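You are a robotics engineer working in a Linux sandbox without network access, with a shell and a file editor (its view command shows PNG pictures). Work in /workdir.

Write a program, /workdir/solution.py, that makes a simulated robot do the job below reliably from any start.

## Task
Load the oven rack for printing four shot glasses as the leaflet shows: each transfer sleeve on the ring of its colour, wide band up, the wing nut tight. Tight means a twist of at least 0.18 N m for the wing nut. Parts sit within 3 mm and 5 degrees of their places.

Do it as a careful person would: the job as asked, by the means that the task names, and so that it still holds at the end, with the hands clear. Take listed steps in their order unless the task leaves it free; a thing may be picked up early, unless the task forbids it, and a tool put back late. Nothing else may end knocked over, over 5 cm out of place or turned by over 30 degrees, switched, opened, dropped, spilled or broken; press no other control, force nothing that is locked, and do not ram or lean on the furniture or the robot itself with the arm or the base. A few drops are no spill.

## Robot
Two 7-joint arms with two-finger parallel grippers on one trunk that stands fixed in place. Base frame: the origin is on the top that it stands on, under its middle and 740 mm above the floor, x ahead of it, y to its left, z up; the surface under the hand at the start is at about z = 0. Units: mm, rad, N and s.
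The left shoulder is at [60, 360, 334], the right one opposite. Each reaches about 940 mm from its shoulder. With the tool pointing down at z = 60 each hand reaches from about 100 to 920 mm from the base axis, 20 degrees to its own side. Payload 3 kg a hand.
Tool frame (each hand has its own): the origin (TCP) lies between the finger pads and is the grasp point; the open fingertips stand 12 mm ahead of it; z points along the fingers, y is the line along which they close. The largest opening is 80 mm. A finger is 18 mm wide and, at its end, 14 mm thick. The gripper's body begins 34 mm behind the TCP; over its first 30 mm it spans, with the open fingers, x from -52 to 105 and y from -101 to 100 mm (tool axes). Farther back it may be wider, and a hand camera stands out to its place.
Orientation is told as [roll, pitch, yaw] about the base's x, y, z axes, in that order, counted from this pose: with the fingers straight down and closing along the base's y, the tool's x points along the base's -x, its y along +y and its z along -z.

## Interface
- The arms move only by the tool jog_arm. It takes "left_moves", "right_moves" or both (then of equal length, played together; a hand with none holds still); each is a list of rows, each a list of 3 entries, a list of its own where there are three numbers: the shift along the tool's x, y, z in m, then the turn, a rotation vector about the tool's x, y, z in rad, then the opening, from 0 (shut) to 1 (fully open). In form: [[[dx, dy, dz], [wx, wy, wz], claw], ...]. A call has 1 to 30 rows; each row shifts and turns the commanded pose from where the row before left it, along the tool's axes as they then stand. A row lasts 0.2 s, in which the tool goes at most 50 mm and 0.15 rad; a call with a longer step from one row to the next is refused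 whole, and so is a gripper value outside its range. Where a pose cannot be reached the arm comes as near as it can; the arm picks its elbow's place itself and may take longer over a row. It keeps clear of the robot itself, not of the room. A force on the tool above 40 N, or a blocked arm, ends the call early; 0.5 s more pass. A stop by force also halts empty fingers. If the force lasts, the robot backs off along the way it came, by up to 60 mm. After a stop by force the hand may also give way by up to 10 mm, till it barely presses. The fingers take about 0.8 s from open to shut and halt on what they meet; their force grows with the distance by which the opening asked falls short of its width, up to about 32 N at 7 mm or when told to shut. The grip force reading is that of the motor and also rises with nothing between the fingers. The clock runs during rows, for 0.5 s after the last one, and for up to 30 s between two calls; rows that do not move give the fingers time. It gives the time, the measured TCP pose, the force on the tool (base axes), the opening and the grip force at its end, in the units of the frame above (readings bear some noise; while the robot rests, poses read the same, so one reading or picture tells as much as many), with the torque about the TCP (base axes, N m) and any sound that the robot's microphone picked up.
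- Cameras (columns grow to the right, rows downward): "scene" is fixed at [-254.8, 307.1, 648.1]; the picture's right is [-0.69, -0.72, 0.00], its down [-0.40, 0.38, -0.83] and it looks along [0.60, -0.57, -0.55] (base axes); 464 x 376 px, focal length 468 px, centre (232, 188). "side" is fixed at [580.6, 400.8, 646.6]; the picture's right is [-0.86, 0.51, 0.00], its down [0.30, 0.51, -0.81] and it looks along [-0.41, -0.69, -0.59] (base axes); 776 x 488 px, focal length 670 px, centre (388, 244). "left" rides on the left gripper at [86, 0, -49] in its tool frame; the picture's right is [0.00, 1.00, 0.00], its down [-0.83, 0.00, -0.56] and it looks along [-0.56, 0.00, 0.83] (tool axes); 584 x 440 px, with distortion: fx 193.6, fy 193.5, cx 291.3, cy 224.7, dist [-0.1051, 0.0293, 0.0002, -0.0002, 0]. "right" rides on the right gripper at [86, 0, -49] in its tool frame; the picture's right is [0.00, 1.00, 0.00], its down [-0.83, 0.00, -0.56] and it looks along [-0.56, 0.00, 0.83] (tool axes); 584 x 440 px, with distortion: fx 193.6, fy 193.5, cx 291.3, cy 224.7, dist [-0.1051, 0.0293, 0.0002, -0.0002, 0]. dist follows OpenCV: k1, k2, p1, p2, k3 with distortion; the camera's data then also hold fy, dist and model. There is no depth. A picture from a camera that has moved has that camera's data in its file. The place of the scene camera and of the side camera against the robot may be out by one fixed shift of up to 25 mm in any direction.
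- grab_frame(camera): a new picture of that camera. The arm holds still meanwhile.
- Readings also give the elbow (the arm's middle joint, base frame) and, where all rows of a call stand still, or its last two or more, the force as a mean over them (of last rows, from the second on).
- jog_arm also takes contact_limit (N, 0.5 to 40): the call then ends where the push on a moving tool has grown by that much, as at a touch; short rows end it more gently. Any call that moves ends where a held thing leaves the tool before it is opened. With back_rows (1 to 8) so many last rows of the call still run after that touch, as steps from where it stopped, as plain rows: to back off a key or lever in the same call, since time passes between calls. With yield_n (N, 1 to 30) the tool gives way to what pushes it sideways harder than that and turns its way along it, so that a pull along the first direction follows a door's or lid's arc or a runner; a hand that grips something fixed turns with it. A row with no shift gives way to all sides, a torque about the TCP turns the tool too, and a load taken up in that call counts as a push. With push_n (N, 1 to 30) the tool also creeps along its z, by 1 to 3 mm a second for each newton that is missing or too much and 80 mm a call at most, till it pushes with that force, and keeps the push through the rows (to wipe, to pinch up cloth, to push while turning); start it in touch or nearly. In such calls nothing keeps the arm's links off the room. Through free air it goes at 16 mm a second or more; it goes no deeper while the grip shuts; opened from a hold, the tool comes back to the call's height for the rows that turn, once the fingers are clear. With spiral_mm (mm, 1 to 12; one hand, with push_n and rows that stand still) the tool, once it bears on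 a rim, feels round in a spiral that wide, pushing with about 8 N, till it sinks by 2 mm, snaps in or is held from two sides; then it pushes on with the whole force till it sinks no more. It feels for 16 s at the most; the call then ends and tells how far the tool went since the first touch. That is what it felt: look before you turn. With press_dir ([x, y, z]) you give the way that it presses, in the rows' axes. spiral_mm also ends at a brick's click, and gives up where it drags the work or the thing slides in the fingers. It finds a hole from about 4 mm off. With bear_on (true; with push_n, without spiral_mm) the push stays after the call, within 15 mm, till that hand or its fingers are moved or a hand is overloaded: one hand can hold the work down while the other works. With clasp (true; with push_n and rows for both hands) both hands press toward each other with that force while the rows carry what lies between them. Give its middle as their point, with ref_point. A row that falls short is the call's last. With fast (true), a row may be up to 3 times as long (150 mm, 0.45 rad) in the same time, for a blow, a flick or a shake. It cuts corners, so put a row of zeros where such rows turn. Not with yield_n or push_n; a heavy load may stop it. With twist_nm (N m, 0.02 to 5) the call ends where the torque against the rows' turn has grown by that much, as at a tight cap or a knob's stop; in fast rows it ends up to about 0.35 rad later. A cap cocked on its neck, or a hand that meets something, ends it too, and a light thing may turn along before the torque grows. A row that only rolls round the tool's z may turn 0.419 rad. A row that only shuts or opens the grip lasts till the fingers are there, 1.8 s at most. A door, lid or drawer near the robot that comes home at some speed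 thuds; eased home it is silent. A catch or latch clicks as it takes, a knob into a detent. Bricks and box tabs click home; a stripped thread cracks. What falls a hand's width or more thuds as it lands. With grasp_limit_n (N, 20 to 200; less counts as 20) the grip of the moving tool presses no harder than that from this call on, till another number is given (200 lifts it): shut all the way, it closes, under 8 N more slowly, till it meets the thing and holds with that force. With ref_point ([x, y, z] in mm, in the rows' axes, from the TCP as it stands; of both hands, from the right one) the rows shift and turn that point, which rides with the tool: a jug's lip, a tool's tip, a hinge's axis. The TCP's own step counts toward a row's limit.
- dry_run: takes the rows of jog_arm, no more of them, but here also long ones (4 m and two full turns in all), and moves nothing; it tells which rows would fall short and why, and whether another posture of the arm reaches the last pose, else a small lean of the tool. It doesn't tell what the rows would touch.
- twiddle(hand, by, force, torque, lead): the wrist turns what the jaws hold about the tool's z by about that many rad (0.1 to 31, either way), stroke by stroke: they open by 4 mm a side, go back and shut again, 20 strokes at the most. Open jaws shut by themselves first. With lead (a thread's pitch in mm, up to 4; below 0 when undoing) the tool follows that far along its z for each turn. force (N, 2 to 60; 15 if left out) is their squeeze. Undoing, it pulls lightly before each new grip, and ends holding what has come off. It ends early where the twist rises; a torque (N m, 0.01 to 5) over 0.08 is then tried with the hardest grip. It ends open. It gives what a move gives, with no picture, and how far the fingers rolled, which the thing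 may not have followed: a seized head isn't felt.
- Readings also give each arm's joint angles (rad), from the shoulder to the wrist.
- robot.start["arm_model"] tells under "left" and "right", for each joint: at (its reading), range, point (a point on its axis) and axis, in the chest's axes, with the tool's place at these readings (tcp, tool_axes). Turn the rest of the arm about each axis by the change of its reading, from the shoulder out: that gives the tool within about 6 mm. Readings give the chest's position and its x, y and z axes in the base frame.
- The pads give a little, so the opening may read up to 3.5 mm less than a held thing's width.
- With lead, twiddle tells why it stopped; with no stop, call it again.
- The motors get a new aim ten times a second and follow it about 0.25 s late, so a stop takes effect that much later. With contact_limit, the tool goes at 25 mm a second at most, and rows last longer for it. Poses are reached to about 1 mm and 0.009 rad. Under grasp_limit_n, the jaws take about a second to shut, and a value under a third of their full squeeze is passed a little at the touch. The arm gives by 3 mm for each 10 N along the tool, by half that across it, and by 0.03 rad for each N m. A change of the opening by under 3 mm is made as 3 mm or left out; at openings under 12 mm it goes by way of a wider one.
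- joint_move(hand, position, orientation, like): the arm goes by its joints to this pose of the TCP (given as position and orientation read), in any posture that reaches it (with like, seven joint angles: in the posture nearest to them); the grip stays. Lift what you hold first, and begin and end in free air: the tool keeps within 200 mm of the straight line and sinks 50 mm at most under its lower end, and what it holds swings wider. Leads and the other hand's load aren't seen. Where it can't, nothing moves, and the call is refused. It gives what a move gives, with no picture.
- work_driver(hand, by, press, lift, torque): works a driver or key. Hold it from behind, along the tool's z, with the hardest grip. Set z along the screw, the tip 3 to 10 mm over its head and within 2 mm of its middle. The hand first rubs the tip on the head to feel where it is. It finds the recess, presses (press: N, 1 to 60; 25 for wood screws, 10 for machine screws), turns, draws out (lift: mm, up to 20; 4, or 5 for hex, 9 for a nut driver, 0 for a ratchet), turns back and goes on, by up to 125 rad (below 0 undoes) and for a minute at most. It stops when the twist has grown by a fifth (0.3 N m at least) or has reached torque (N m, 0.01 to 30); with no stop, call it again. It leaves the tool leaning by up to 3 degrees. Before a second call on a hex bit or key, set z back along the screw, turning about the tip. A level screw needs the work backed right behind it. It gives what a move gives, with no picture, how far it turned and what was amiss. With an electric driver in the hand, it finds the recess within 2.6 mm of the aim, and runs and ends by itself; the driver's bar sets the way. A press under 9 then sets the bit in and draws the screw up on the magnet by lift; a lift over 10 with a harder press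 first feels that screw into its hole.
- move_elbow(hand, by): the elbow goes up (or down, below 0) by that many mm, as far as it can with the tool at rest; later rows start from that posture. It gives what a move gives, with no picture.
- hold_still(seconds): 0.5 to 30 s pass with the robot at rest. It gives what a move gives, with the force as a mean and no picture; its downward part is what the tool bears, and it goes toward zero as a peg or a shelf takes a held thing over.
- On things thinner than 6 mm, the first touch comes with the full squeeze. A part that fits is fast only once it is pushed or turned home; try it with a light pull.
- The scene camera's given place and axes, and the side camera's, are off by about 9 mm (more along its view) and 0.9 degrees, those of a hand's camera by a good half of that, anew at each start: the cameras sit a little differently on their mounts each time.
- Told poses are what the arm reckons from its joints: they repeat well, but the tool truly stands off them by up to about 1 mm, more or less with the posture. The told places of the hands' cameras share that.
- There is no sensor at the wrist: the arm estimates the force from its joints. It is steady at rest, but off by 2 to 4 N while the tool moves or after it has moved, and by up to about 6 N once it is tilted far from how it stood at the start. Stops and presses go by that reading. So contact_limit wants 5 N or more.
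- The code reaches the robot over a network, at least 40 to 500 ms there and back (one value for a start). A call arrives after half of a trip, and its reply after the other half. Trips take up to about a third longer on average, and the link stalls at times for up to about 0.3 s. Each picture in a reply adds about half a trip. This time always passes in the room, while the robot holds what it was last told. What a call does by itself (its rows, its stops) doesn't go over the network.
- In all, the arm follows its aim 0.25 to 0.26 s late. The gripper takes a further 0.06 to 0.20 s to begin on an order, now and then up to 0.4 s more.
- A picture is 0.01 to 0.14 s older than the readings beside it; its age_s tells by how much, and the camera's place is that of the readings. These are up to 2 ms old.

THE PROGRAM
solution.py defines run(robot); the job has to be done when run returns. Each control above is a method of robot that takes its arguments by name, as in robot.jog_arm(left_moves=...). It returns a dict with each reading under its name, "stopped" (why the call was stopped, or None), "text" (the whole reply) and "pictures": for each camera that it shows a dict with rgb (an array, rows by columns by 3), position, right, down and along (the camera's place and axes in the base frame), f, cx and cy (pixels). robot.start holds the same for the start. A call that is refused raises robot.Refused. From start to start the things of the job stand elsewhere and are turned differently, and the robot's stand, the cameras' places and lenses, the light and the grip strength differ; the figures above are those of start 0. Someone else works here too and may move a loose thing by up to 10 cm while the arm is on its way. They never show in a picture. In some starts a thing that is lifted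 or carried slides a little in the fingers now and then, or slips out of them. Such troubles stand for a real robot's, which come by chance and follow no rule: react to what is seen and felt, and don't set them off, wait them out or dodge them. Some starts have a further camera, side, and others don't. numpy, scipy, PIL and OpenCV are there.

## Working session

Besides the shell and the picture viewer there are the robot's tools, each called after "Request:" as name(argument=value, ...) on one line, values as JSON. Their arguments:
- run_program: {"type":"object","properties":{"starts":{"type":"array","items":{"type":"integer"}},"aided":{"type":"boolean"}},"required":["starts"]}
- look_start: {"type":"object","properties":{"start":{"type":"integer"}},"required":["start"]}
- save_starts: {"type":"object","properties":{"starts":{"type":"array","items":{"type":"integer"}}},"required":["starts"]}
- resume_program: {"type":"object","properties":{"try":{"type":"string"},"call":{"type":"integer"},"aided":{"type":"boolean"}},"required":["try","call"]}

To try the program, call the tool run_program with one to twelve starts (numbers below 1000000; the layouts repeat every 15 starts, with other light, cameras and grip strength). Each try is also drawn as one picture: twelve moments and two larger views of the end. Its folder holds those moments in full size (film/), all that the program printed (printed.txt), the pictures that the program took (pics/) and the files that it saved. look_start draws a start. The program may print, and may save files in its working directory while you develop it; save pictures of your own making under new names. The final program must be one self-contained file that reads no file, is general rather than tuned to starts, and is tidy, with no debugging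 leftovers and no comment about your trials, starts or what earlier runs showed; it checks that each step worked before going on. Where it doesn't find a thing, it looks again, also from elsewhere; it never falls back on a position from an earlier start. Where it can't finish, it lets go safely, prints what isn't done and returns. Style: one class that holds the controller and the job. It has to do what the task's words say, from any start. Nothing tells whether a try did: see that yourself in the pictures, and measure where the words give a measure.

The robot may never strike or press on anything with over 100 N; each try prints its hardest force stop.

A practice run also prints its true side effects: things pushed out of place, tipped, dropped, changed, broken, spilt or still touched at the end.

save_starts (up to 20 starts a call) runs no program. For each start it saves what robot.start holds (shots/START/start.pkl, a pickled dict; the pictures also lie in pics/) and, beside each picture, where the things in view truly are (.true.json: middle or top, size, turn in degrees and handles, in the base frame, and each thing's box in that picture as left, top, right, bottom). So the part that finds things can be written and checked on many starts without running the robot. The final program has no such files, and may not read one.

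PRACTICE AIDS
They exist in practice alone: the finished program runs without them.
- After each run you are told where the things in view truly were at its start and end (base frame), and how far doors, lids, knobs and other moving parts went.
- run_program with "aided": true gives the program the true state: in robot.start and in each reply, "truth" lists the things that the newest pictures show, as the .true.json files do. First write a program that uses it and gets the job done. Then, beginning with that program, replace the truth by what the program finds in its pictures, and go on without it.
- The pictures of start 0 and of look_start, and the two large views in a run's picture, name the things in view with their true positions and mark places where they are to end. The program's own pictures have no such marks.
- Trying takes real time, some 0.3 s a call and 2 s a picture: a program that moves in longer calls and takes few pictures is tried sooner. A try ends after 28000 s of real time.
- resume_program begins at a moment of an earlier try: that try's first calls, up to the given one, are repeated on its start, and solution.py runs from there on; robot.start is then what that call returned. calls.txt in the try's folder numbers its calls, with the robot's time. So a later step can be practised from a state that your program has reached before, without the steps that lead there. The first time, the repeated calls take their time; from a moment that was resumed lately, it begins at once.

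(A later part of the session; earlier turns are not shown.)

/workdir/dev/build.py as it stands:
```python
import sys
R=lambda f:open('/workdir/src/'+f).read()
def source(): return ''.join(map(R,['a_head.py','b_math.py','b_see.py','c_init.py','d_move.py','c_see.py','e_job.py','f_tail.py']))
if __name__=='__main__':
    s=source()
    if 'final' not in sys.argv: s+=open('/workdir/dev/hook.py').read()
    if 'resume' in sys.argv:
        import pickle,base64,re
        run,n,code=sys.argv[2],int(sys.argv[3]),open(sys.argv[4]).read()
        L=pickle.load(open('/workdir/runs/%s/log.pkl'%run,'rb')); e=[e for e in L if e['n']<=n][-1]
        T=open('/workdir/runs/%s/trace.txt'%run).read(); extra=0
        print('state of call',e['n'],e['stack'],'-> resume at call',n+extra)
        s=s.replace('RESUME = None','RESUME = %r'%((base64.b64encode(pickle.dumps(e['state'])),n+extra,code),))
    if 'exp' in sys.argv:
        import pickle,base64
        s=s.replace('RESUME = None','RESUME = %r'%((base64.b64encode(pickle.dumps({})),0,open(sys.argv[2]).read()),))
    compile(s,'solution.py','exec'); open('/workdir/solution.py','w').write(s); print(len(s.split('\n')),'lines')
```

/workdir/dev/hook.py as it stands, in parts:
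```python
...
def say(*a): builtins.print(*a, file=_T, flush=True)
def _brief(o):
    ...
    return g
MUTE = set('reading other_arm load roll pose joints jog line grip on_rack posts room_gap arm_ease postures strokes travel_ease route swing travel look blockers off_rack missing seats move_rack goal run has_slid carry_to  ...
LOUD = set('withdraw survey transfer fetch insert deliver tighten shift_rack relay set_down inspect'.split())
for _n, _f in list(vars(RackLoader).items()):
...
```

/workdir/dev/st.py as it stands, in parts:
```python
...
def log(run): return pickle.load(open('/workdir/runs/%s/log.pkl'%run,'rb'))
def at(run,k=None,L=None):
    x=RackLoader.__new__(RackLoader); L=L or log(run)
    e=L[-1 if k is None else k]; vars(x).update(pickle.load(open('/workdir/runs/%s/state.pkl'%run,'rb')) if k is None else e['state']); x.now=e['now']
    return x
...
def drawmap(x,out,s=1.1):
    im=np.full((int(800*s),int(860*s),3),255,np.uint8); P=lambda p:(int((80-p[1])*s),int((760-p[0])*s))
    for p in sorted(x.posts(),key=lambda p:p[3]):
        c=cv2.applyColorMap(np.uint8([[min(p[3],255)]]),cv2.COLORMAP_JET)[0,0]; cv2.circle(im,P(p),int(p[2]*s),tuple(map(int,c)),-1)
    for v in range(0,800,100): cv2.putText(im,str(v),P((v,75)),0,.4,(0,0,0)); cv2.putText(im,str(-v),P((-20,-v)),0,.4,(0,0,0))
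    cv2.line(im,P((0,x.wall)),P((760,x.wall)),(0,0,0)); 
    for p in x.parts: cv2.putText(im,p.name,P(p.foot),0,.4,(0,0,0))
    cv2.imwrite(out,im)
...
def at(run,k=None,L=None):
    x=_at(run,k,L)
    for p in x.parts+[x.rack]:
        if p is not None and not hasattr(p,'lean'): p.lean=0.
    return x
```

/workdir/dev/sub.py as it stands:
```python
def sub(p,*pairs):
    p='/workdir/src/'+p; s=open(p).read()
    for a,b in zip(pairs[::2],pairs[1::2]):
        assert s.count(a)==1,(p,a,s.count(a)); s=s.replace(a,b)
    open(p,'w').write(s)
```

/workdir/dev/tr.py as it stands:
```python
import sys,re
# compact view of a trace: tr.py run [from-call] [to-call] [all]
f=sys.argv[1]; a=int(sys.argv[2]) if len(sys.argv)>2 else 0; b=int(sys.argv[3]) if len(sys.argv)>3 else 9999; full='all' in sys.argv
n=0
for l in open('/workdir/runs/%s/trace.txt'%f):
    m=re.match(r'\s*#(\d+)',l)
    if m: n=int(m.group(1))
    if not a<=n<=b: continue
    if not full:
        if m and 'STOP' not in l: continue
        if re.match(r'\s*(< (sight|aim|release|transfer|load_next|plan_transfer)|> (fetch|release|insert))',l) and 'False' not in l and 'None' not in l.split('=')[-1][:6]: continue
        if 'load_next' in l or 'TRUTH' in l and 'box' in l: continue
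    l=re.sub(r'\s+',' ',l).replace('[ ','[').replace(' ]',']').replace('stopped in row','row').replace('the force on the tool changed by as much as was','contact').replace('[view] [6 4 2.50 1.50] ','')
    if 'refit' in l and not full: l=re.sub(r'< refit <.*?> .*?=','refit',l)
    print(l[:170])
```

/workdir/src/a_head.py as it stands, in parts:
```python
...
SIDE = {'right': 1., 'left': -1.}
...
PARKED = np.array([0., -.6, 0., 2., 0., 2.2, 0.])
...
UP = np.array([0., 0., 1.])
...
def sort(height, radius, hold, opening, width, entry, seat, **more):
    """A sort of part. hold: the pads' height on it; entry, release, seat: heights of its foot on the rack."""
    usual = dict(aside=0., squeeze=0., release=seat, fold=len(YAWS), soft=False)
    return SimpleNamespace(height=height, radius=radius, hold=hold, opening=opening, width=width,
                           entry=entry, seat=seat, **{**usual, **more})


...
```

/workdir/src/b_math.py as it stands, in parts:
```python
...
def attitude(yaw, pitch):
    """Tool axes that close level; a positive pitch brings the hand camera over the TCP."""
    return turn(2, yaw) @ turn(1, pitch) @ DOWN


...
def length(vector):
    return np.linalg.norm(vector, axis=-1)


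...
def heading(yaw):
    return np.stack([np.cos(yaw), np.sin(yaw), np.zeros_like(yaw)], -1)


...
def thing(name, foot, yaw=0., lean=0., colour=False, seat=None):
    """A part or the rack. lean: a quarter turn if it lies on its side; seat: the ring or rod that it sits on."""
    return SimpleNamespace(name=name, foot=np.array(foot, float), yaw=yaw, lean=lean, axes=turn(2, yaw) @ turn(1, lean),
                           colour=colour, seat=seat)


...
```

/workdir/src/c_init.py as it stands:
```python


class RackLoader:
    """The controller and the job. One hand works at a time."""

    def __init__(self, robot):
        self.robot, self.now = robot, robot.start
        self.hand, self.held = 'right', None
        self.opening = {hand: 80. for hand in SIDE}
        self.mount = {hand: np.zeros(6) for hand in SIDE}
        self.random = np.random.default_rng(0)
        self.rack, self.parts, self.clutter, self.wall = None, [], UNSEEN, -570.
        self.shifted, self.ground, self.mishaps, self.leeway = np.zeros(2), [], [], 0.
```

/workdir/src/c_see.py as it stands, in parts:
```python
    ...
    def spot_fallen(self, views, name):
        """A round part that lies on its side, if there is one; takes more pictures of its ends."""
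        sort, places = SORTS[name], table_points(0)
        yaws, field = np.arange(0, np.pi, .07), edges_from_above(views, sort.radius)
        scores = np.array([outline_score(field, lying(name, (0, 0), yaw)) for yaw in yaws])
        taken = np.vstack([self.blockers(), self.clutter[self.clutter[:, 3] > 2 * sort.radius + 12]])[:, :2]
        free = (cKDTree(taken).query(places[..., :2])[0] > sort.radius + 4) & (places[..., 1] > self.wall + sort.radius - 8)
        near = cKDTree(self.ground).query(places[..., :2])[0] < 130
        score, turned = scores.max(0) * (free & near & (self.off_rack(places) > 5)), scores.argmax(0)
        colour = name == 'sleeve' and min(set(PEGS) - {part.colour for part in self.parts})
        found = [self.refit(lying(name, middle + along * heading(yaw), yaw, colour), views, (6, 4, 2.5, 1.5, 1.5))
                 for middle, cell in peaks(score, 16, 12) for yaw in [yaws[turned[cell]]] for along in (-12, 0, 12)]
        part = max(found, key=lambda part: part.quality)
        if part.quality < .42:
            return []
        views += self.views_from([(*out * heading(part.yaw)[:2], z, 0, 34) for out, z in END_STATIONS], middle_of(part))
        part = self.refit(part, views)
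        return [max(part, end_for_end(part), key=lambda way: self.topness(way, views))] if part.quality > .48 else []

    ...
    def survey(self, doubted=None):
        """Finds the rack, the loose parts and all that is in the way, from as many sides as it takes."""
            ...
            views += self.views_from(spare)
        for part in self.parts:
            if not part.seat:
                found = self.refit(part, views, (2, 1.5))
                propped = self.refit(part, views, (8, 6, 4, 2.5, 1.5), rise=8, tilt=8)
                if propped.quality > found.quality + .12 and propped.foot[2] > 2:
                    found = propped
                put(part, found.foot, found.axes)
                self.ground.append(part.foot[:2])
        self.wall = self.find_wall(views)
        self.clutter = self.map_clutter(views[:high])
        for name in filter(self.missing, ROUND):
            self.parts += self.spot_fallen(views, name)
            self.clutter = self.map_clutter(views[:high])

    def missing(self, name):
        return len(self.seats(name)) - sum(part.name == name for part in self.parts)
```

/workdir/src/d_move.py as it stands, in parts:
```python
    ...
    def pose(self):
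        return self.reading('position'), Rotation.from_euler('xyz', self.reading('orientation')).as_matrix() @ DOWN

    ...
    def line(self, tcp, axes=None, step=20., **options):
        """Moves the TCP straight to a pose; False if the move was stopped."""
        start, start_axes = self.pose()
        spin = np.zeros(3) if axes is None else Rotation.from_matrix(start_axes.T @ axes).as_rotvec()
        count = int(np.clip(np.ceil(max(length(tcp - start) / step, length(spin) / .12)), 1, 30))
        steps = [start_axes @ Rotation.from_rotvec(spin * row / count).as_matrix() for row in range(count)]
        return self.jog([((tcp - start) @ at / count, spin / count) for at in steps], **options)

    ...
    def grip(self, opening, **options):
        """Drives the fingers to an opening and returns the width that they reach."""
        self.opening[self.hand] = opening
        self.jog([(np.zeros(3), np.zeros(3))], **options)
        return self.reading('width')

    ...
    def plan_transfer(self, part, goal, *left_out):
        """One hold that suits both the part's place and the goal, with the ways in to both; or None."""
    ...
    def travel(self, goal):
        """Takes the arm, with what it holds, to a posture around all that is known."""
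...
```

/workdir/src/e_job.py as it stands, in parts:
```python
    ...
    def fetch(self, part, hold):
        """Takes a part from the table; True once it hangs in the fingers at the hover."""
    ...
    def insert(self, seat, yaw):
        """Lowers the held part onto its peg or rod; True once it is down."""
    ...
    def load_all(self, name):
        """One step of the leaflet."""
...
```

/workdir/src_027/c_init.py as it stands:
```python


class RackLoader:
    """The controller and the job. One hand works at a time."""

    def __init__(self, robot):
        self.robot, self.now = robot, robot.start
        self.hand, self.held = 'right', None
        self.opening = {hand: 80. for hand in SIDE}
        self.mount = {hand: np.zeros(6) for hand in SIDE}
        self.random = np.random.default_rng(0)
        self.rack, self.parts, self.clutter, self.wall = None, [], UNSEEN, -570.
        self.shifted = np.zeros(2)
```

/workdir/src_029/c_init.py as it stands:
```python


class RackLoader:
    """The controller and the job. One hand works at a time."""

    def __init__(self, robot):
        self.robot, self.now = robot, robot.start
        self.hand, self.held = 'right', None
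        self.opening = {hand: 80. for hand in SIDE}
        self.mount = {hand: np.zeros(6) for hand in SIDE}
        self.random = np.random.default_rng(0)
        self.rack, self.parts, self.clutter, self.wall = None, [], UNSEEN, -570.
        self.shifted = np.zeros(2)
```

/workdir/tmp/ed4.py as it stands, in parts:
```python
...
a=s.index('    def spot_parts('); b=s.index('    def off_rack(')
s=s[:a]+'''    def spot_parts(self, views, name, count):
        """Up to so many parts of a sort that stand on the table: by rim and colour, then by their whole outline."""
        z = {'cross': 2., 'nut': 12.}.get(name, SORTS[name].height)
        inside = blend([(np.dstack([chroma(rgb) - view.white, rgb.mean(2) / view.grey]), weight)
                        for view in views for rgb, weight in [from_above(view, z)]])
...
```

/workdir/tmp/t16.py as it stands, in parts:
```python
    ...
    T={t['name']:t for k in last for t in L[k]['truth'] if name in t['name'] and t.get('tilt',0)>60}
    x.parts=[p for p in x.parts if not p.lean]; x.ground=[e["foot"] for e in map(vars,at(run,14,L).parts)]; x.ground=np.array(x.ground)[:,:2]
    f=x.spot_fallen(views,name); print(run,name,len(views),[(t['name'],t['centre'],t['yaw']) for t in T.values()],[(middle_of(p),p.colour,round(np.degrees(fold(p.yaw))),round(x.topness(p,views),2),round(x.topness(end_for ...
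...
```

```bash
cd /workdir; sed -i 's/at(run,14,L)/at(run,[k for k,e in enumerate(L) if "fetch" in e["stack"]][0],L)/' tmp/t16.py; python tmp/t16.py | sed 's/np.float[0-9]*//g' | cut -c1-200
```

```text
030_start0 sleeve 17 [('mountain transfer sleeve', [492.0, -247.0, 21.0], 45.0)] [(array([ 490.87, -247.37,   20.5 ]), 'green', 135, (0.35), (-0.45))]
     others [((0.37), [213.0, 41.0])] 5s
030_start8 sleeve 17 [('wave transfer sleeve', [371.0, -626.0, 21.0], 136.0)] [(array([ 371.08, -626.78,   20.5 ]), 'blue', 45, (0.33), (-0.46))]
     others [((0.39), [215.0, -64.0])] 5s
029_start20 sleeve 16 [('mountain transfer sleeve', [445.0, -552.0, 21.0], 15.0)] [(array([ 445.48, -552.46,   20.5 ]), 'green', -75, (0.25), (-0.41))]
     others [((0.39), [414.0, -440.0])] 5s
029_start22 sleeve 16 [('sunrise transfer sleeve', [455.0, -403.0, 21.0], 137.0)] [(array([ 455.85, -403.89,   20.5 ]), 'orange', -133, (0.47), (-0.27))]
     others [((0.49), [484.0, -317.0])] 5s
030_start8 glass 17 [('white shot glass', [413.0, -399.0, 19.0], 0.0)] [(array([ 413.91, -399.27,   19.  ]), False, 90, (0.42), (0.0))]
     others [((0.46), [214.0, -66.0])] 4s
030_start5 glass 17 [('white shot glass', [477.0, -414.0, 19.0], 135.0)] [(array([ 476.82, -414.23,   19.  ]), False, -135, (0.24), (0.0))]
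     others [((0.44), [214.0, -52.0])] 4s
030_start10 glass 17 [('white shot glass', [416.0, -310.0, 19.0], -135.0)] [(array([ 415.35, -311.07,   19.  ]), False, 135, (0.36), (0.0))]
     others [((0.43), [263.0, -55.0])] 4s
029_start22 glass 16 [('white shot glass', [486.0, -317.0, 19.0], -127.0)] [(array([ 486.56, -316.81,   19.  ]), False, -37, (0.0), (-0.39))]
     others [((0.48), [459.0, -404.0])] 5s
029_start20 wrap 16 [('silicone wrap', [298.0, -206.0, 26.0], -4.0)] [(array([ 298.87, -205.56,   26.  ]), False, 86, (0.0), (-1.08))]
     others [((0.4), [301.0, -63.0])] 5s
029_start18 wrap 16 [('silicone wrap', [387.0, -380.0, 26.0], -120.0)] [(array([ 386.77, -379.92,   26.  ]), False, -30, (0.0), (-0.71))]
     others [((0.41), [300.0, -62.0])] 5s
```

```bash
cd /workdir; cat > tmp/ed10.py <<'E'
import sys,re; sys.path.insert(0,'/workdir/dev')
from sub import sub
sub('c_see.py',"if part.quality > .48 else []","if part.quality > .5 else []","self.ground.append(part.foot[:2])","self.ground = np.vstack([self.ground, part.foot[:2]])")
sub('c_init.py',"np.zeros(2), [], [], 0.","np.zeros(2), np.zeros((0, 2)), [], 0.")
E
python tmp/ed10.py; cat > tmp/exp_tip.py <<'E'
for hand in SIDE:
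    x.hand = hand
    x.line(np.array([*x.pose()[0][:2], max(x.pose()[0][2], 380)]))
x.travel(PARKED); x.hand = 'right'; x.survey()
try:
  for name, tilt in (('glass', 38), ('sleeve', 42), ('wrap', 55)):
    part = min((p for p in x.parts if p.name == name), key=lambda p: length(p.foot[:2] - (350, -400)))
    stop = thing(name, part.foot, 0.)
    hold = x.plan_transfer(part, stop)
    if hold and x.fetch(part, hold):
        axes = attitude(hold.pick.yaw, hold.pitch - np.radians(tilt))
        x.line(part.foot + (hold.sort.hold + 45) * UP + 25 * heading(hold.pick.yaw), axes, contact_limit=8)
        x.grip(hold.sort.opening + 8); x.held = None
        x.line(x.pose()[0] + 90 * UP)
    x.survey()
    say('STEP', name, [_brief(p) for p in x.parts if p.lean], x.missing(name))
    x.load_all(name)
except Unfinished as e: say('UNFINISHED', e)
E
sed -i "s/LOUD = set('withdraw/LOUD = set('plan_next plan_clearing withdraw/; s/MUTE = set('reading/MUTE = set('topness reading/" dev/hook.py; python dev/build.py exp tmp/exp_tip.py
```

```text
1477 lines
```

Request:
run_program(starts=[9,11,12,14,2], aided=true)

```text
start 9: the program ran to its end; ended at 897 s after 597 calls; force stops 0; side effects: none; picture: runs/031_start9/film.png
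truly, at the start (base frame, mm): oven rack middle [247.0, -384.0, 59.0], turned -92.0 degrees; white shot glass middle [227.0, -507.0, 40.0], turned -86.0 degrees; sunrise transfer sleeve middle [362.0, -554.0, 37.0], turned -94.0 degrees; silicone wrap middle [226.0, -247.0, 32.0], turned -96.0 degrees; white shot glass middle [299.0, -519.0, 40.0], turned -87.0 degrees; flower transfer sleeve middle [182.0, -594.0, 37.0], turned -54.0 degrees; silicone wrap middle [222.0, -173.0, 32.0], turned -90.0 degrees; white shot glass middle [404.0, -435.0, 40.0], turned -102.0 degrees; mountain transfer sleeve middle [407.0, -626.0, 37.0], turned -72.0 degrees; silicone wrap middle [302.0, -238.0, 32.0], turned -92.0 degrees; white shot glass middle [429.0, -518.0, 40.0], turned -113.0 degrees; wave transfer sleeve middle [265.0, -606.0, 37.0], turned -48.0 degrees; silicone wrap middle [311.0, -141.0, 32.0], turned -87.0 degrees; hold-down cross middle [413.0, -201.0, 8.0], turned -87.0 degrees; wing nut middle [377.0, -328.0, 11.0], turned -32.0 degrees; shipping label middle [412.0, -65.0, 75.0], turned -90.0 degrees
truly, at the end (base frame, mm): oven rack middle [263.0, -368.0, 59.0], turned -92.0 degrees; white shot glass middle [304.0, -413.0, 48.0], turned -50.0 degrees; sunrise transfer sleeve middle [222.0, -323.0, 45.0], turned -70.0 degrees; silicone wrap middle [309.0, -327.0, 40.0], turned -78.0 degrees; white shot glass middle [221.0, -323.0, 48.0], turned -59.0 degrees; flower transfer sleeve middle [218.0, -411.0, 45.0], turned -163.0 degrees; silicone wrap middle [305.0, -411.0, 40.0], turned -91.0 degrees; white shot glass middle [308.0, -327.0, 48.0], turned -122.0 degrees; mountain transfer sleeve middle [305.0, -412.0, 45.0], turned 177.0 degrees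; silicone wrap middle [217.0, -411.0, 40.0], turned -147.0 degrees; white shot glass middle [218.0, -410.0, 48.0], turned 117.0 degrees; wave transfer sleeve middle [309.0, -328.0, 45.0], turned -87.0 degrees; silicone wrap middle [222.0, -322.0, 40.0], turned 10.0 degrees; hold-down cross middle [413.0, -201.0, 8.0], turned -87.0 degrees; wing nut middle [377.0, -328.0, 11.0], turned -32.0 degrees; shipping label middle [412.0, -65.0, 75.0], turned -90.0 degrees

start 11: the program ran to its end; ended at 877 s after 368 calls; force stops 0; side effects: none; picture: runs/031_start11/film.png
truly, at the start (base frame, mm): oven rack middle [293.0, -384.0, 59.0], turned -89.0 degrees; white shot glass middle [130.0, -490.0, 40.0], turned -101.0 degrees; sunrise transfer sleeve middle [366.0, -599.0, 37.0], turned -89.0 degrees; silicone wrap middle [150.0, -267.0, 32.0], turned -106.0 degrees; white shot glass middle [248.0, -513.0, 40.0], turned -80.0 degrees; silicone wrap middle [234.0, -191.0, 32.0], turned -78.0 degrees; white shot glass middle [341.0, -525.0, 40.0], turned -89.0 degrees; mountain transfer sleeve middle [443.0, -622.0, 37.0], turned -67.0 degrees; silicone wrap middle [305.0, -248.0, 32.0], turned -90.0 degrees; white shot glass middle [430.0, -510.0, 40.0], turned -112.0 degrees; wave transfer sleeve middle [291.0, -603.0, 37.0], turned -37.0 degrees; silicone wrap middle [322.0, -174.0, 32.0], turned -85.0 degrees; hold-down cross middle [424.0, -225.0, 8.0], turned -87.0 degrees; wing nut middle [443.0, -449.0, 11.0], turned -36.0 degrees; leaflet middle [585.0, -441.0, 139.0], turned -90.0 degrees; shipping label middle [412.0, -65.0, 75.0], turned -90.0 degrees
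truly, at the end (base frame, mm): oven rack middle [293.0, -384.0, 59.0], turned -89.0 degrees; white shot glass middle [335.0, -340.0, 48.0], turned -100.0 degrees; sunrise transfer sleeve middle [366.0, -599.0, 37.0], turned -89.0 degrees; silicone wrap middle [150.0, -267.0, 32.0], turned -106.0 degrees; white shot glass middle [251.0, -428.0, 48.0], turned -109.0 degrees; flower transfer sleeve middle [100.0, -583.0, 37.0], turned -84.0 degrees; silicone wrap middle [234.0, -191.0, 32.0], turned -78.0 degrees; white shot glass middle [355.0, -513.0, 19.0], turned -45.0 degrees; mountain transfer sleeve middle [443.0, -622.0, 37.0], turned -67.0 degrees; silicone wrap middle [305.0, -248.0, 32.0], turned -90.0 degrees; white shot glass middle [249.0, -342.0, 48.0], turned 122.0 degrees; wave transfer sleeve middle [291.0, -603.0, 37.0], turned -37.0 degrees; silicone wrap middle [322.0, -174.0, 32.0], turned -85.0 degrees; hold-down cross middle [424.0, -225.0, 8.0], turned -87.0 degrees; wing nut middle [443.0, -449.0, 11.0], turned -36.0 degrees; leaflet middle [585.0, -441.0, 139.0], turned -90.0 degrees

start 12: the program ran to its end; ended at 1017 s after 620 calls; force stops 1, the hardest at 40 N; side effects: none; picture: runs/031_start12/film.png
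truly, at the start (base frame, mm): oven rack middle [259.0, -403.0, 59.0], turned -93.0 degrees; white shot glass middle [229.0, -533.0, 40.0], turned -92.0 degrees; sunrise transfer sleeve middle [364.0, -609.0, 37.0], turned -84.0 degrees; silicone wrap middle [218.0, -250.0, 32.0], turned -88.0 degrees; white shot glass middle [292.0, -534.0, 40.0], turned -89.0 degrees; silicone wrap middle [134.0, -160.0, 32.0], turned -78.0 degrees; white shot glass middle [443.0, -446.0, 40.0], turned -108.0 degrees; mountain transfer sleeve middle [457.0, -539.0, 37.0], turned -23.0 degrees; silicone wrap middle [321.0, -257.0, 32.0], turned -96.0 degrees; white shot glass middle [367.0, -528.0, 40.0], turned -90.0 degrees; wave transfer sleeve middle [288.0, -595.0, 37.0], turned 6.0 degrees; silicone wrap middle [280.0, -151.0, 32.0], turned -72.0 degrees; hold-down cross middle [429.0, -213.0, 8.0], turned -80.0 degrees; wing nut middle [429.0, -312.0, 11.0], turned -17.0 degrees; leaflet middle [658.0, 175.0, 139.0], turned -90.0 degrees; shipping label middle [412.0, -65.0, 75.0], turned -90.0 degrees
truly, at the end (base frame, mm): oven rack middle [284.0, -391.0, 59.0], turned -93.0 degrees; white shot glass middle [329.0, -351.0, 48.0], turned -103.0 degrees; sunrise transfer sleeve middle [244.0, -345.0, 45.0], turned -96.0 degrees; silicone wrap middle [324.0, -436.0, 40.0], turned -111.0 degrees; white shot glass middle [238.0, -431.0, 48.0], turned 179.0 degrees; flower transfer sleeve middle [238.0, -432.0, 45.0], turned -142.0 degrees; silicone wrap middle [328.0, -351.0, 40.0], turned 168.0 degrees; white shot glass middle [325.0, -437.0, 48.0], turned -107.0 degrees; mountain transfer sleeve middle [325.0, -436.0, 45.0], turned -122.0 degrees; silicone wrap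 middle [243.0, -345.0, 40.0], turned -71.0 degrees; white shot glass middle [244.0, -346.0, 48.0], turned -101.0 degrees; wave transfer sleeve middle [328.0, -351.0, 45.0], turned -7.0 degrees; silicone wrap middle [238.0, -432.0, 40.0], turned -105.0 degrees; hold-down cross middle [429.0, -213.0, 8.0], turned -80.0 degrees; wing nut middle [429.0, -312.0, 11.0], turned -17.0 degrees; leaflet middle [637.0, -403.0, 139.0], turned -90.0 degrees
truly, parts that move: brown carton back bottom flap turns from 90 (shut) to 0 (open) degrees: 0 at the start, 0 to 0 on the way, 0 at the end; brown carton right bottom flap turns from 90 (shut) to 0 (open) degrees: -0 at the start, -0 to -0 on the way, -0 at the end

start 14: the program ran to its end; ended at 1186 s after 712 calls; force stops 0; side effects: none; picture: runs/031_start14/film.png
truly, at the start (base frame, mm): oven rack middle [255.0, -380.0, 59.0], turned -87.0 degrees; white shot glass middle [161.0, -513.0, 40.0], turned -75.0 degrees; sunrise transfer sleeve middle [366.0, -614.0, 37.0], turned -85.0 degrees; silicone wrap middle [223.0, -245.0, 32.0], turned -91.0 degrees; white shot glass middle [280.0, -516.0, 40.0], turned -86.0 degrees; flower transfer sleeve middle [162.0, -581.0, 37.0], turned -53.0 degrees; silicone wrap middle [200.0, -149.0, 32.0], turned -107.0 degrees; white shot glass middle [358.0, -534.0, 40.0], turned -93.0 degrees; mountain transfer sleeve middle [434.0, -626.0, 37.0], turned -46.0 degrees; silicone wrap middle [305.0, -245.0, 32.0], turned -92.0 degrees; white shot glass middle [446.0, -501.0, 40.0], turned -55.0 degrees; wave transfer sleeve middle [247.0, -594.0, 37.0], turned -63.0 degrees; silicone wrap middle [303.0, -154.0, 32.0], turned -86.0 degrees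; hold-down cross middle [419.0, -244.0, 8.0], turned -92.0 degrees; wing nut middle [420.0, -429.0, 11.0], turned -5.0 degrees; shipping label middle [412.0, -65.0, 75.0], turned -90.0 degrees
truly, at the end (base frame, mm): oven rack middle [277.0, -367.0, 59.0], turned -88.0 degrees; white shot glass middle [317.0, -322.0, 48.0], turned -66.0 degrees; sunrise transfer sleeve middle [232.0, -325.0, 45.0], turned -31.0 degrees; silicone wrap middle [317.0, -322.0, 40.0], turned -124.0 degrees; white shot glass middle [235.0, -411.0, 48.0], turned -121.0 degrees; flower transfer sleeve middle [235.0, -412.0, 45.0], turned -118.0 degrees; silicone wrap middle [235.0, -412.0, 40.0], turned -140.0 degrees; white shot glass middle [322.0, -409.0, 48.0], turned 159.0 degrees; mountain transfer sleeve middle [322.0, -409.0, 45.0], turned -133.0 degrees; silicone wrap middle [322.0, -410.0, 40.0], turned 149.0 degrees; white shot glass middle [232.0, -326.0, 48.0], turned -83.0 degrees; wave transfer sleeve middle [317.0, -322.0, 45.0], turned -178.0 degrees; silicone wrap middle [233.0, -325.0, 40.0], turned 15.0 degrees; hold-down cross middle [419.0, -244.0, 8.0], turned -92.0 degrees; wing nut middle [420.0, -429.0, 11.0], turned -5.0 degrees; leaflet middle [617.0, -387.0, 139.0], turned -85.0 degrees

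start 2: the program ran to its end; ended at 1242 s after 698 calls; force stops 1, the hardest at 42 N; side effects: none; picture: runs/031_start2/film.png
truly, at the start (base frame, mm): oven rack middle [239.0, -287.0, 59.0], turned -90.0 degrees; white shot glass middle [177.0, -419.0, 40.0], turned -105.0 degrees; sunrise transfer sleeve middle [303.0, -422.0, 37.0], turned -103.0 degrees; silicone wrap middle [237.0, -137.0, 32.0], turned -86.0 degrees; white shot glass middle [381.0, -329.0, 40.0], turned -99.0 degrees; flower transfer sleeve middle [218.0, -494.0, 37.0], turned -66.0 degrees; silicone wrap middle [101.0, -93.0, 32.0], turned -77.0 degrees; white shot glass middle [460.0, -367.0, 40.0], turned -110.0 degrees; mountain transfer sleeve middle [429.0, -486.0, 37.0], turned -58.0 degrees; silicone wrap middle [314.0, -138.0, 32.0], turned -77.0 degrees; white shot glass middle [371.0, -405.0, 40.0], turned -124.0 degrees; wave transfer sleeve middle [315.0, -494.0, 37.0], turned -20.0 degrees; silicone wrap middle [235.0, -46.0, 32.0], turned -90.0 degrees; hold-down cross middle [431.0, -116.0, 8.0], turned -93.0 degrees; wing nut middle [445.0, -304.0, 11.0], turned -2.0 degrees; leaflet middle [608.0, -245.0, 139.0], turned -92.0 degrees
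truly, at the end (base frame, mm): oven rack middle [272.0, -266.0, 59.0], turned -90.0 degrees; white shot glass middle [314.0, -309.0, 48.0], turned -52.0 degrees; sunrise transfer sleeve middle [230.0, -223.0, 45.0], turned -26.0 degrees; silicone wrap middle [314.0, -308.0, 40.0], turned -107.0 degrees; white shot glass middle [229.0, -223.0, 48.0], turned 5.0 degrees; flower transfer sleeve middle [229.0, -310.0, 45.0], turned -144.0 degrees; silicone wrap middle [314.0, -224.0, 40.0], turned -11.0 degrees; white shot glass middle [228.0, -309.0, 48.0], turned 85.0 degrees; mountain transfer sleeve middle [314.0, -309.0, 45.0], turned -111.0 degrees; silicone wrap middle [229.0, -223.0, 40.0], turned -71.0 degrees; white shot glass middle [315.0, -222.0, 48.0], turned -43.0 degrees; wave transfer sleeve middle [314.0, -223.0, 45.0], turned -46.0 degrees; silicone wrap middle [229.0, -311.0, 40.0], turned -150.0 degrees; hold-down cross middle [431.0, -116.0, 8.0], turned -93.0 degrees; wing nut middle [445.0, -304.0, 11.0], turned -2.0 degrees; leaflet middle [608.0, -245.0, 139.0], turned -92.0 degrees
```

```bash
cd /workdir; for r in 9 11 12 14 2; do echo == $r; grep -E "STEP|UNFINISHED|< spot_fallen|< plan_clearing|< relay|< transfer.*False|Traceback|END|STOP.*(4[0-9] N|left)" runs/031_start$r/trace.txt | sed -E 's/\{pitch=([-0-9.]+)[^}]*\}/p\1/; s/\{sort=\{[^}]*\}//; s/ +/ /g' | cut -c1-150 | awk '$0!=p{print} {p=$0}' | head -32; done
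```

```text
== 9
 < spot_fallen [18] glass = [<glass [ 420.67 -374.14 19. ] y255 tilt90.0>] (20s)
STEP glass ['<glass [ 420.67 -374.14 19. ] y255 tilt90.0>'] 0
 < relay = [<glass [ 485. -354.48 19. ] y181 tilt90.0> pitch=1.83 side=0 rank=7 pick={yaw=7.59 pitch=0.26 ease=0.29 hover=[ 431.18 -335.54 165. ]} pla
 < spot_fallen [17] sleeve = [<sleeve:orange [ 387.05 -505.93 20.5 ] y237 tilt90.0>] (22s)
STEP sleeve ['<sleeve:orange [ 387.05 -505.93 20.5 ] y237 tilt90.0>'] 0
 < relay = [<sleeve [ 270.74 -525.42 20.5 ] y195 tilt90.0> pitch=1.83 side=0 rank=9 pick={yaw=7.27 pitch=0.26 ease=0.75 hover=[ 408.96 -472.46 165. ]}
 < relay = [<sleeve [ 160. -595. 0.] y-67> pitch=1.19 side=0 rank=0 pick={yaw=0.26 pitch=-0.38 ease=0.16 hover=[ 348.27 -504.98 165. ]} place={yaw=0.4
 < transfer = False (6s)
STEP wrap [] 0
END real 880 s, robot 896 s, 584 calls, 183 pics
== 11
 < spot_fallen [17] glass = [<glass [ 383.79 -484.51 19. ] y225 tilt90.0>] (24s)
STEP glass ['<glass [ 383.79 -484.51 19. ] y225 tilt90.0>'] 0
 < relay = None (10s)
 < plan_clearing = None
 < relay = None (12s)
 < plan_clearing = None
 < relay = None (11s)
 < plan_clearing = None
 < spot_fallen [17] glass = [<glass [ 384.01 -484.67 19. ] y225 tilt90.0>] (11s)
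 < relay = None (23s)
 < plan_clearing = None
 < relay = None (31s)
 < plan_clearing = None
 < relay = None (25s)
 < plan_clearing = None
 < spot_fallen [17] glass = [<glass [ 383.98 -484.34 19. ] y225 tilt90.0>] (13s)
 < relay = None (25s)
 < plan_clearing = None
 < relay = None (17s)
 < plan_clearing = None
 < relay = None (18s)
 < plan_clearing = None
 < spot_fallen [17] glass = [<glass [ 384.11 -484.63 19. ] y225 tilt90.0>] (11s)
 < relay = None (21s)
 < plan_clearing = None
 < relay = None (14s)
 < plan_clearing = None
 < relay = None (17s)
 < plan_clearing = None
 < spot_fallen [17] glass = [<glass [ 384.24 -484.52 19. ] y225 tilt90.0>] (23s)
 < relay = None (8s)
 < plan_clearing = None
== 12
 < spot_fallen [19] glass = [<glass [ 442.28 -385.64 19. ] y269 tilt90.0>] (22s)
STEP glass ['<glass [ 442.28 -385.64 19. ] y269 tilt90.0>'] 0
 < relay = [<glass [ 502.56 -431.01 19. ] y226 tilt90.0> pitch=-1.31 side=0 rank=8 pick={yaw=4.70 pitch=0.26 ease=1.36 hover=[ 441.91 -425.64 165. ]} 
 < relay = [<glass [ 475. -460. 0.] y-14> pitch=1.40 side=0 rank=6 pick={yaw=0.81 pitch=-0.17 ease=0.72 hover=[ 557.88 -372.45 165. ]} place={yaw=1.86
 < transfer = False (3s)
 #230 joint r t394 [627.7, -247.9, 336.8] [12, 19, 2] F [-2.2, -2.0, 1.1] Tz -0.14 w 53.4 0.0 q [-0.9, 0.8, 1.4, 1.6, -0.5, 1.6, 0.6] STOP stopped (ri
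 < spot_fallen [18] glass = [<glass [ 499.02 -424.28 19. ] y227 tilt90.0>] (22s)
 < relay = [<glass [ 415. -460. 0.] y-16> pitch=1.40 side=0 rank=6 pick={yaw=7.10 pitch=-0.17 ease=0.16 hover=[ 553.95 -366.12 165. ]} place={yaw=1.17
 < spot_fallen [16] sleeve = [<sleeve:green [ 498.16 -504.28 20.5 ] y225 tilt90.0>] (12s)
STEP sleeve ['<sleeve:green [ 498.16 -504.28 20.5 ] y225 tilt90.0>'] 0
 #349 jog_a r t601 [247.8, -343.1, 75.7] [0, 43, 42] F [1.7, 1.2, 0.3] Tz -0.04 w 41.6 7.5 {'contact_limit': 6} STOP stopped in row 4 (right hand): th
 #378 jog_a r t636 [332.2, -349.8, 78.0] [-1, 34, 26] F [-0.9, -0.4, -0.1] Tz 0.14 w 41.0 2.8 {'contact_limit': 6} STOP stopped in row 4 (right hand):
 #403 jog_a r t670 [239.2, -434.0, 78.2] [0, 42, -86] F [0.5, 1.5, 0.9] Tz 0.16 w 41.0 3.7 {'contact_limit': 6} STOP stopped in row 4 (right hand): th
 #417 jog_a r t689 [457.9, -544.6, 54.7] [0, -12, 46] F [0.7, -0.1, -0.2] Tz 0.14 w 38.1 0.2 STOP stopped in row 1 (right hand): the held thing left t
 < transfer = False (6s)
 < spot_fallen [16] sleeve = [<sleeve:green [ 495.18 -503.28 20.5 ] y226 tilt90.0>] (6s)
STEP wrap [] 0
END real 1057 s, robot 1017 s, 620 calls, 200 pics
== 14
 < spot_fallen [18] glass = [<glass [ 390.26 -478.89 19. ] y240 tilt90.0>] (23s)
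STEP glass ['<glass [ 390.26 -478.89 19. ] y240 tilt90.0>'] 0
 < relay = [<glass [ 398.74 -529.96 19. ] y39 tilt90.0> pitch=1.83 side=0 rank=7 pick={yaw=7.33 pitch=0.26 ease=1.33 hover=[ 410.16 -444.19 165. ]} pl
 < transfer = False (21s)
 < spot_fallen [17] glass = [<glass [ 397.32 -522.52 19. ] y39 tilt90.0 q0.82>] (18s)
 < transfer = False (22s)
 < spot_fallen [17] glass = [<glass [ 398.73 -524.76 19. ] y39 tilt90.0 q0.81>] (11s)
 < relay = [<glass [ 392.26 -476.74 19. ] y-19 tilt90.0> pitch=-1.31 side=0 rank=8 pick={yaw=0.69 pitch=0.26 ease=1.33 hover=[ 429.63 -499.36 165. ]} 
STEP sleeve [] 0
 < spot_fallen [20] wrap = [<wrap [ 323.48 -232.56 26. ] y106 tilt90.0 q0.51>] (18s)
STEP wrap ['<wrap [ 323.48 -232.56 26. ] y106 tilt90.0 q0.51>'] 0
 < relay = [<wrap [ 370. -595. 0.] y-37> pitch=1.54 side=0 rank=4 pick={yaw=5.00 pitch=-0.03 ease=0.30 hover=[ 334.76 -270.94 165. ]} place={yaw=3.02 
 < transfer = False (5s)
 < spot_fallen [20] wrap = [<wrap [ 312.62 -238.96 26. ] y106 tilt90.0 q0.62>] (14s)
 < relay = [<wrap [ 220. -610. 0.] y-57> pitch=1.40 side=0 rank=6 pick={yaw=4.99 pitch=-0.17 ease=0.47 hover=[ 312.62 -238.96 165. ]} place={yaw=0.44 
END real 1146 s, robot 1186 s, 709 calls, 234 pics
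== 2
 < spot_fallen [18] glass = [<glass [ 419.57 -444.13 19. ] y142 tilt90.0 q0.81>] (21s)
STEP glass ['<glass [ 419.57 -444.13 19. ] y142 tilt90.0 q0.81>'] 0
 < relay = None
 < plan_clearing = [<sleeve:green [ 428.36 -486.57 0. ] y-0 q0.58> <sleeve [ 430. -250. 0.] y-0> pitch=0.59 side=0 rank=0 pick={yaw=0.92 pitch=0.59 ea
 < relay = [<glass [ 483.33 -486.45 19. ] y163 tilt90.0> pitch=1.83 side=0 rank=9 pick={yaw=5.61 pitch=0.26 ease=1.36 hover=[ 450.95 -468.94 165. ]} p
 < relay = [<glass [ 484.6 -420.66 19. ] y172 tilt90.0> pitch=1.83 side=0 rank=7 pick={yaw=5.99 pitch=0.26 ease=1.18 hover=[ 483.43 -485.78 165. ]} pl
 < spot_fallen [18] sleeve = [<sleeve:orange [ 347.89 -391.06 20.5 ] y223 tilt90.0>] (15s)
STEP sleeve ['<sleeve:orange [ 347.89 -391.06 20.5 ] y223 tilt90.0>'] 0
 < relay = None (19s)
 < plan_clearing = None
 < relay = None (18s)
 < plan_clearing = None
 < relay = None (19s)
 < plan_clearing = None
 < spot_fallen [18] sleeve = [<sleeve:orange [ 347.72 -391.01 20.5 ] y223 tilt90.0>] (16s)
 < relay = None (4s)
 < plan_clearing = None
 < relay = None (13s)
 < plan_clearing = None
 < relay = None (14s)
 < plan_clearing = None
 < spot_fallen [17] sleeve = [<sleeve:orange [ 347.87 -391.06 20.5 ] y223 tilt90.0>] (13s)
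 < relay = None (18s)
 < plan_clearing = None
 < relay = None (14s)
 < plan_clearing = None
 < relay = None (10s)
 < plan_clearing = None
 < spot_fallen [17] sleeve = [<sleeve:orange [ 347.74 -391.36 20.5 ] y223 tilt90.0>] (13s)
 < relay = None
 < plan_clearing = None
 < relay = [<sleeve [ 480.45 -485.59 20.5 ] y163 tilt90.0> pitch=1.83 side=0 rank=7 pick={yaw=7.03 pitch=0.26 ease=0.22 hover=[ 377.05 -364.14 165. ]}
```

```bash
cd /workdir; python dev/tr.py 031_start12 220 231 all | cut -c1-230 | grep -v TRUTH | tail -22; grep -E "TRUTH leaflet" runs/031_start12/trace.txt; echo; grep -nE "STOP" runs/031_start2/trace.txt | grep -v contact_limit | cut -c1-300
```

```text
 #220 joint r t352 [433.3, -479.9, 211.0] [0, 34, 0] F [-0.7, 2.0, -1.3] Tz -0.06 w 53.4 0.0 q [-1.1, 0.1, 0.9, 2.3, -0.2, 1.4, -0.1] 
 #221 pic [74] 
 #222 joint r t354 [463.3, -339.7, 211.3] [0, 34, 0] F [0.3, 0.4, 0.2] Tz 0.01 w 53.4 0.1 q [-0.8, 0.1, 0.8, 2.2, -0.1, 1.4, 0.1] 
 #223 pic [75] 
 #224 joint r t356 [386.9, -382.1, 279.4] [6, 51, 36] F [0.6, 0.2, -0.8] Tz -0.11 w 53.4 0.0 q [-0.8, -0.1, 0.9, 2.3, -0.3, 1.7, -0.4] 
 #225 joint r t358 [442.0, -209.3, 211.2] [0, 34, -12] F [-0.5, -0.3, 0.5] Tz -0.18 w 53.4 0.0 q [-0.9, 0.2, 1.1, 2.3, 0.1, 1.3, 0.5] 
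 #226 pic [76] 
 #227 joint r t360 [260.4, -139.2, 210.8] [0, 34, 45] F [0.5, 1.4, -1.1] Tz -0.1 w 53.4 0.1 q [-1.0, 0.6, 1.9, 2.6, -0.4, 1.4, 0.5] 
 #228 pic [77] 
 < views_from [[230 -480 300 0 34] [390 -480 300 0 34] [420 -340 300 0 34] [400 -200 300 0 34] [230 -170 300 45 34]] = [view view view view view] (8s) 
 < spot_parts [16] sleeve 4 = [<sleeve:orange [363.9 -609.5 -0.] y-0 q0.69> <sleeve:blue [287.37 -595.12 -0.] y-0 q0.68> <sleeve:green [457.11 -539.11 -0.] y-0 q0.67> <sl
 < spot_parts [16] wrap 4 = [<wrap [133.26 -160.41 -0.] y0 q0.82> <wrap [216.96 -249.75 -0.] y-0 q0.80> <wrap [278.87 -150.64 0.] y-0 q0.77> <wrap [320.5 -257.24 -0.] y-0
 < spot_parts [16] cross 1 = [<cross [428.11 -213.36 -0.] y55 q0.89>] 
 < spot_parts [16] nut 1 = [<nut [428.44 -312.25 -0.] y163 q0.74>] (3s) 
 < spot_parts [16] glass 1 = [] 
 < views_from [] = [] 
 < find_wall [16] = -680.50 
 < map_clutter [8] = arr(494, 4) (29s) 
 #229 joint r t393 [608.5, -204.7, 371.5] [14, 12, 7] F [-0.3, -0.5, 2.7] Tz -0.05 w 53.4 0.1 q [-1.0, 0.7, 1.5, 1.7, -0.4, 1.5, 0.5] 
 #230 joint r t394 [627.7, -247.9, 336.8] [12, 19, 2] F [-2.2, -2.0, 1.1] Tz -0.14 w 53.4 0.0 q [-0.9, 0.8, 1.4, 1.6, -0.5, 1.6, 0.6] STOP stopped (right hand): the force
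 #231 joint r t396 [481.3, -410.4, 208.6] [3, 28, 0] F [0.5, 3.5, -0.5] Tz 0.15 w 53.4 0.1 q [-1.3, 0.3, 1.3, 2.2, -0.3, 1.3, 0.1] {'the right wrist leant on something, u

614:      #257 jog_a r t425 [323.2, -219.1, 76.9] [-2, -62, -149] F [0.9, -1.0, 1.9] Tz 0.03 w 37.2 37.3 {'push_n': 8, 'spiral_mm': 3, 'press_dir': [0.8934641911498638, 0.021101547473828086, 0.4486384555821422]} STOP stopped in row 3 (right hand): it sank and bears again, or is held from two sides; 
1731:      #573 jog_a r t1081 [303.4, -102.5, 145.9] [0, 1, 121] F [-0.4, -0.6, 0.6] Tz -0.02 w 26.2 0.0  STOP stopped in row 3 (right hand): the arm was blocked (forearm on something outside); the commanded pose is now the measured one {'the right forearm leant on something, up to 46 N': '', 'harde
1733:      #574 joint r t1083 [341.2, -218.2, 100.3] [15, 18, 98] F [0.5, -2.1, 0.6] Tz -0.12 w 26.2 0.1 q [-1.0, 0.4, 1.5, 2.7, -0.8, 1.0, -0.5]  STOP stopped (right hand): the force on the tool passed its limit at 42 N (the readings are from after the stop); the commanded pose is now the measured 
```

```bash
cd /workdir; grep -nE "< transfer.*False" runs/031_start14/trace.txt runs/031_start9/trace.txt; n=$(grep -nE "< transfer.*False" runs/031_start14/trace.txt | head -1 | cut -d: -f1); sed -n "$((n-36)),${n}p" runs/031_start14/trace.txt | sed -E 's/ +/ /g' | cut -c1-170
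```

```text
runs/031_start14/trace.txt:420:  < transfer  = False (21s)
runs/031_start14/trace.txt:531:  < transfer  = False (22s)
runs/031_start14/trace.txt:1289:  < transfer  = False (5s)
runs/031_start9/trace.txt:870:  < transfer  = False (6s)
 < sight <glass [ 397.55 -527.94 19. ] y39 tilt90.0> = True
 #181 jog_a r t303 [435.9, -497.6, 46.3] [0, -10, -141] F [0.7, 1.6, 0.0] Tz 0.09 w 54.1 0.0 
 #182 jog_a r t304 [435.0, -497.4, 23.5] [0, -10, -141] F [0.7, 1.2, -0.6] Tz 0.07 w 54.1 0.0 {'contact_limit': 7} 
 #183 jog_a r t306 [434.7, -497.4, 23.5] [0, -10, -141] F [1.3, 1.0, -0.4] Tz -0.03 w 36.2 44.4 
 #184 jog_a r t307 [435.1, -497.3, 49.3] [0, -10, -141] F [1.4, 1.0, -0.6] Tz -0.14 w 36.2 44.2 
 #185 jog_a r t309 [406.2, -523.7, 170.0] [0, -10, -142] F [0.6, 0.0, -0.7] Tz -0.1 w 36.2 44.2 
 #186 pic [58]
 < measure_held view = [0.51 [ 0.47 -0.57 0.28 -0.23 0.29 -0. ]]
 < fetch = True (8s)
 > deliver <glass [ 397.55 -527.94 19. ] y39 tilt90.0> <glass [ 320.97 -409.2 7.96] y2 @green> {yaw=5.53 pitch=1.40 ease=0.30 hover=[ 350.15 -436.56 105. ]} 2.39
 #187 joint r t313 [354.1, -440.2, 153.5] [1, 80, -42] F [1.6, 1.3, -1.0] Tz 0.11 w 36.2 43.8 q [-0.7, 0.5, 0.3, 2.2, 0.2, 1.8, 0.2] 
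 > insert green 2.39
 #188 pic [59]
 TRUTH white shot glass [351.0, -437.0, 147.0] yaw 152.0 tilt 0 [106.0, 187.0]
 < measure_held view = [0.54 [-1.37 0.94 0.95 0.06 -0.24 -0. ]]
 < refit <rack [ 276.59 -367.62 -0.04] y2 q0.88> [view] [6 4 2.50 1.50] = <rack [ 273.3 -364.18 0.15] y5 q0.30>
 < aim green = None
 < insert = False
 #189 jog_a r t314 [354.3, -440.1, 153.7] [1, 80, -42] F [1.6, 1.2, -1.2] Tz 0.1 w 36.2 44.1 
 #190 jog_a r t315 [354.5, -440.6, 153.0] [2, 80, -41] F [2.2, 1.7, -1.3] Tz 0.17 w 36.2 43.7 
 < deliver = False (5s)
 > deliver <glass [ 397.55 -527.94 19. ] y39 tilt90.0> <glass [ 397.55 -527.94 19. ] y39 tilt90.0> {yaw=3.82 pitch=-0.17 ease=1.37 hover=[ 368.46 -554.52 165. ]} 0.68
 #191 joint r t319 [406.3, -524.0, 170.2] [0, -10, -142] F [1.6, 0.4, -1.6] Tz 0.05 w 36.2 44.2 q [-1.8, -1.0, 1.5, 2.6, 1.0, 1.1, 1.3] 
 #192 pic [60]
 < measure_held view = [0.49 [ 1.59 -0.73 -0.57 -0.09 0.25 -0. ]]
 #193 jog_a r t321 [435.7, -498.1, 47.6] [0, -10, -141] F [0.5, 0.1, -0.8] Tz 0.04 w 36.2 43.7 
 #194 jog_a r t323 [435.4, -497.1, 23.4] [0, -10, -141] F [1.2, 0.0, 1.3] Tz 0.03 w 36.2 44.2 {'contact_limit': 6} STOP stopped in row 2 (right hand): the force on the to
 < stand [ 397.55 -527.94 19. ] 0.68 = True (4s)
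 #195 jog_a r t324 [435.4, -497.1, 23.3] [0, -10, -141] F [1.2, 0.0, 1.3] Tz 0.03 w 54.2 0.1 
 #196 jog_a r t325 [435.7, -497.3, 47.9] [0, -10, -141] F [-0.4, 0.2, -0.5] Tz -0.13 w 54.2 0.0 
 #197 jog_a r t327 [405.9, -524.1, 169.2] [0, -10, -141] F [1.9, 0.2, 0.0] Tz -0.17 w 54.2 0.1 
 #198 pic [61]
 TRUTH white shot glass [428.0, -497.0, 19.0] yaw 129.0 tilt 90 [0.0, 38.0]
 < refit <glass [ 397.74 -527.17 19. ] y39 tilt90.0> [view] = <glass [ 398.67 -526.44 19. ] y39 tilt90.0 q0.30>
 < deliver = True (8s)
 #199 jog_a r t328 [406.0, -524.2, 169.0] [0, -10, -141] F [1.9, 0.2, -0.1] Tz -0.18 w 54.2 0.1 
 < transfer = False (21s)
```

```bash
cd /workdir; python dev/tr.py 031_start2 564 578 all | cut -c1-330 | sed -E 's/ +/ /g'; python - <<'E'
exec(open('/workdir/dev/st.py').read())
L=log('031_start12'); k=[k for k,e in enumerate(L) if e['n']>231][0]; x=at('031_start12',k,L); drawmap(x,'/workdir/tmp/a.png',.8)
L=log('031_start2'); k=[k for k,e in enumerate(L) if e['n']<573][-1]; x=at('031_start2',k,L); drawmap(x,'/workdir/tmp/b.png',.8)
cv2.imwrite('/workdir/tmp/o.png',np.hstack([cv2.imread('/workdir/tmp/a.png'),cv2.imread('/workdir/tmp/b.png')]))
E
```

```text
 #564 pic [194] 
 < refit <wrap [313.4 -137.35 0.] y-0 q0.73> = <wrap [313.57 -136.73 0.] y0 q0.58> 
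 < sight <wrap [313.57 -136.73 0.] y0 q0.73> = True 
 #565 jog_a r t1069 [332.6, -121.8, 84.6] [0, 34, 120] F [-1.8, -1.0, 0.6] Tz 0.16 w 17.9 0.1 
 #566 jog_a r t1070 [333.0, -122.8, 62.1] [0, 34, 120] F [-2.7, -2.3, 1.8] Tz 0.39 w 17.9 0.0 {'contact_limit': 7} 
 #567 jog_a r t1072 [333.2, -122.8, 62.3] [0, 34, 120] F [-2.5, -2.1, 2.1] Tz 0.38 w 6.1 38.2 
 #568 jog_a r t1073 [333.0, -123.0, 87.1] [0, 34, 120] F [-1.3, -0.9, 1.5] Tz 0.1 w 6.1 38.2 
 #569 jog_a r t1075 [313.4, -88.3, 170.3] [0, 34, 120] F [-2.7, -0.8, 0.7] Tz 0.1 w 6.1 37.8 
 #570 pic [195] 
 TRUTH silicone wrap [295.0, -101.0, 140.0] yaw -82.0 tilt 1 [108.0, 173.0] 
 < measure_held view = [0.60 [2.11 -1.81 0.96 0.4 0.35 -0.]] 
< fetch = True (7s) 
 #571 jog_a r t1079 [304.6, -103.2, 128.9] [0, 1, 120] F [1.2, -0.5, 1.4] Tz -0.02 w 6.1 37.8 {'contact_limit': 8} STOP row 7 (right hand): the arm was blocked (forearm o
 #572 jog_a r t1080 [304.6, -103.2, 128.9] [0, 1, 120] F [1.1, -0.6, 1.8] Tz -0.02 w 26.2 0.2 {'hardest press of base, trunk or arm so far': '37 N'} 
 #573 jog_a r t1081 [303.4, -102.5, 145.9] [0, 1, 121] F [-0.4, -0.6, 0.6] Tz -0.02 w 26.2 0.0 STOP row 3 (right hand): the arm was blocked (forearm on something outside)
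> survey 
 #574 joint r t1083 [341.2, -218.2, 100.3] [15, 18, 98] F [0.5, -2.1, 0.6] Tz -0.12 w 26.2 0.1 q [-1.0, 0.4, 1.5, 2.7, -0.8, 1.0, -0.5] STOP stopped (right hand): the for
 #575 joint r t1086 [348.0, -339.4, 389.7] [0, 8, 0] F [-0.1, 0.1, -0.5] Tz -0.16 w 26.2 0.0 q [-0.6, -0.9, 0.5, 2.6, 0.4, 1.6, -0.3] {'hardest press of base, trunk or ar
 #576 pic [196] 
 TRUTH silicone wrap [269.0, -82.0, 32.0] yaw -86.0 tilt 0 [0.0, 64.0] 
 TRUTH white shot glass [315.0, -222.0, 48.0] yaw -43.0 tilt 0 [8.0, 88.0] 
 TRUTH silicone wrap [235.0, -44.0, 32.0] yaw -88.0 tilt 0 [0.0, 64.0] 
 #577 joint r t1088 [411.8, -249.2, 393.3] [0, 5, 0] F [0.4, -1.8, 1.4] Tz 0.07 w 26.2 0.0 q [-0.6, -0.7, 0.7, 2.4, 0.4, 1.5, -0.1] {'hardest press of base, trunk or arm 
 #578 pic [197] 
```

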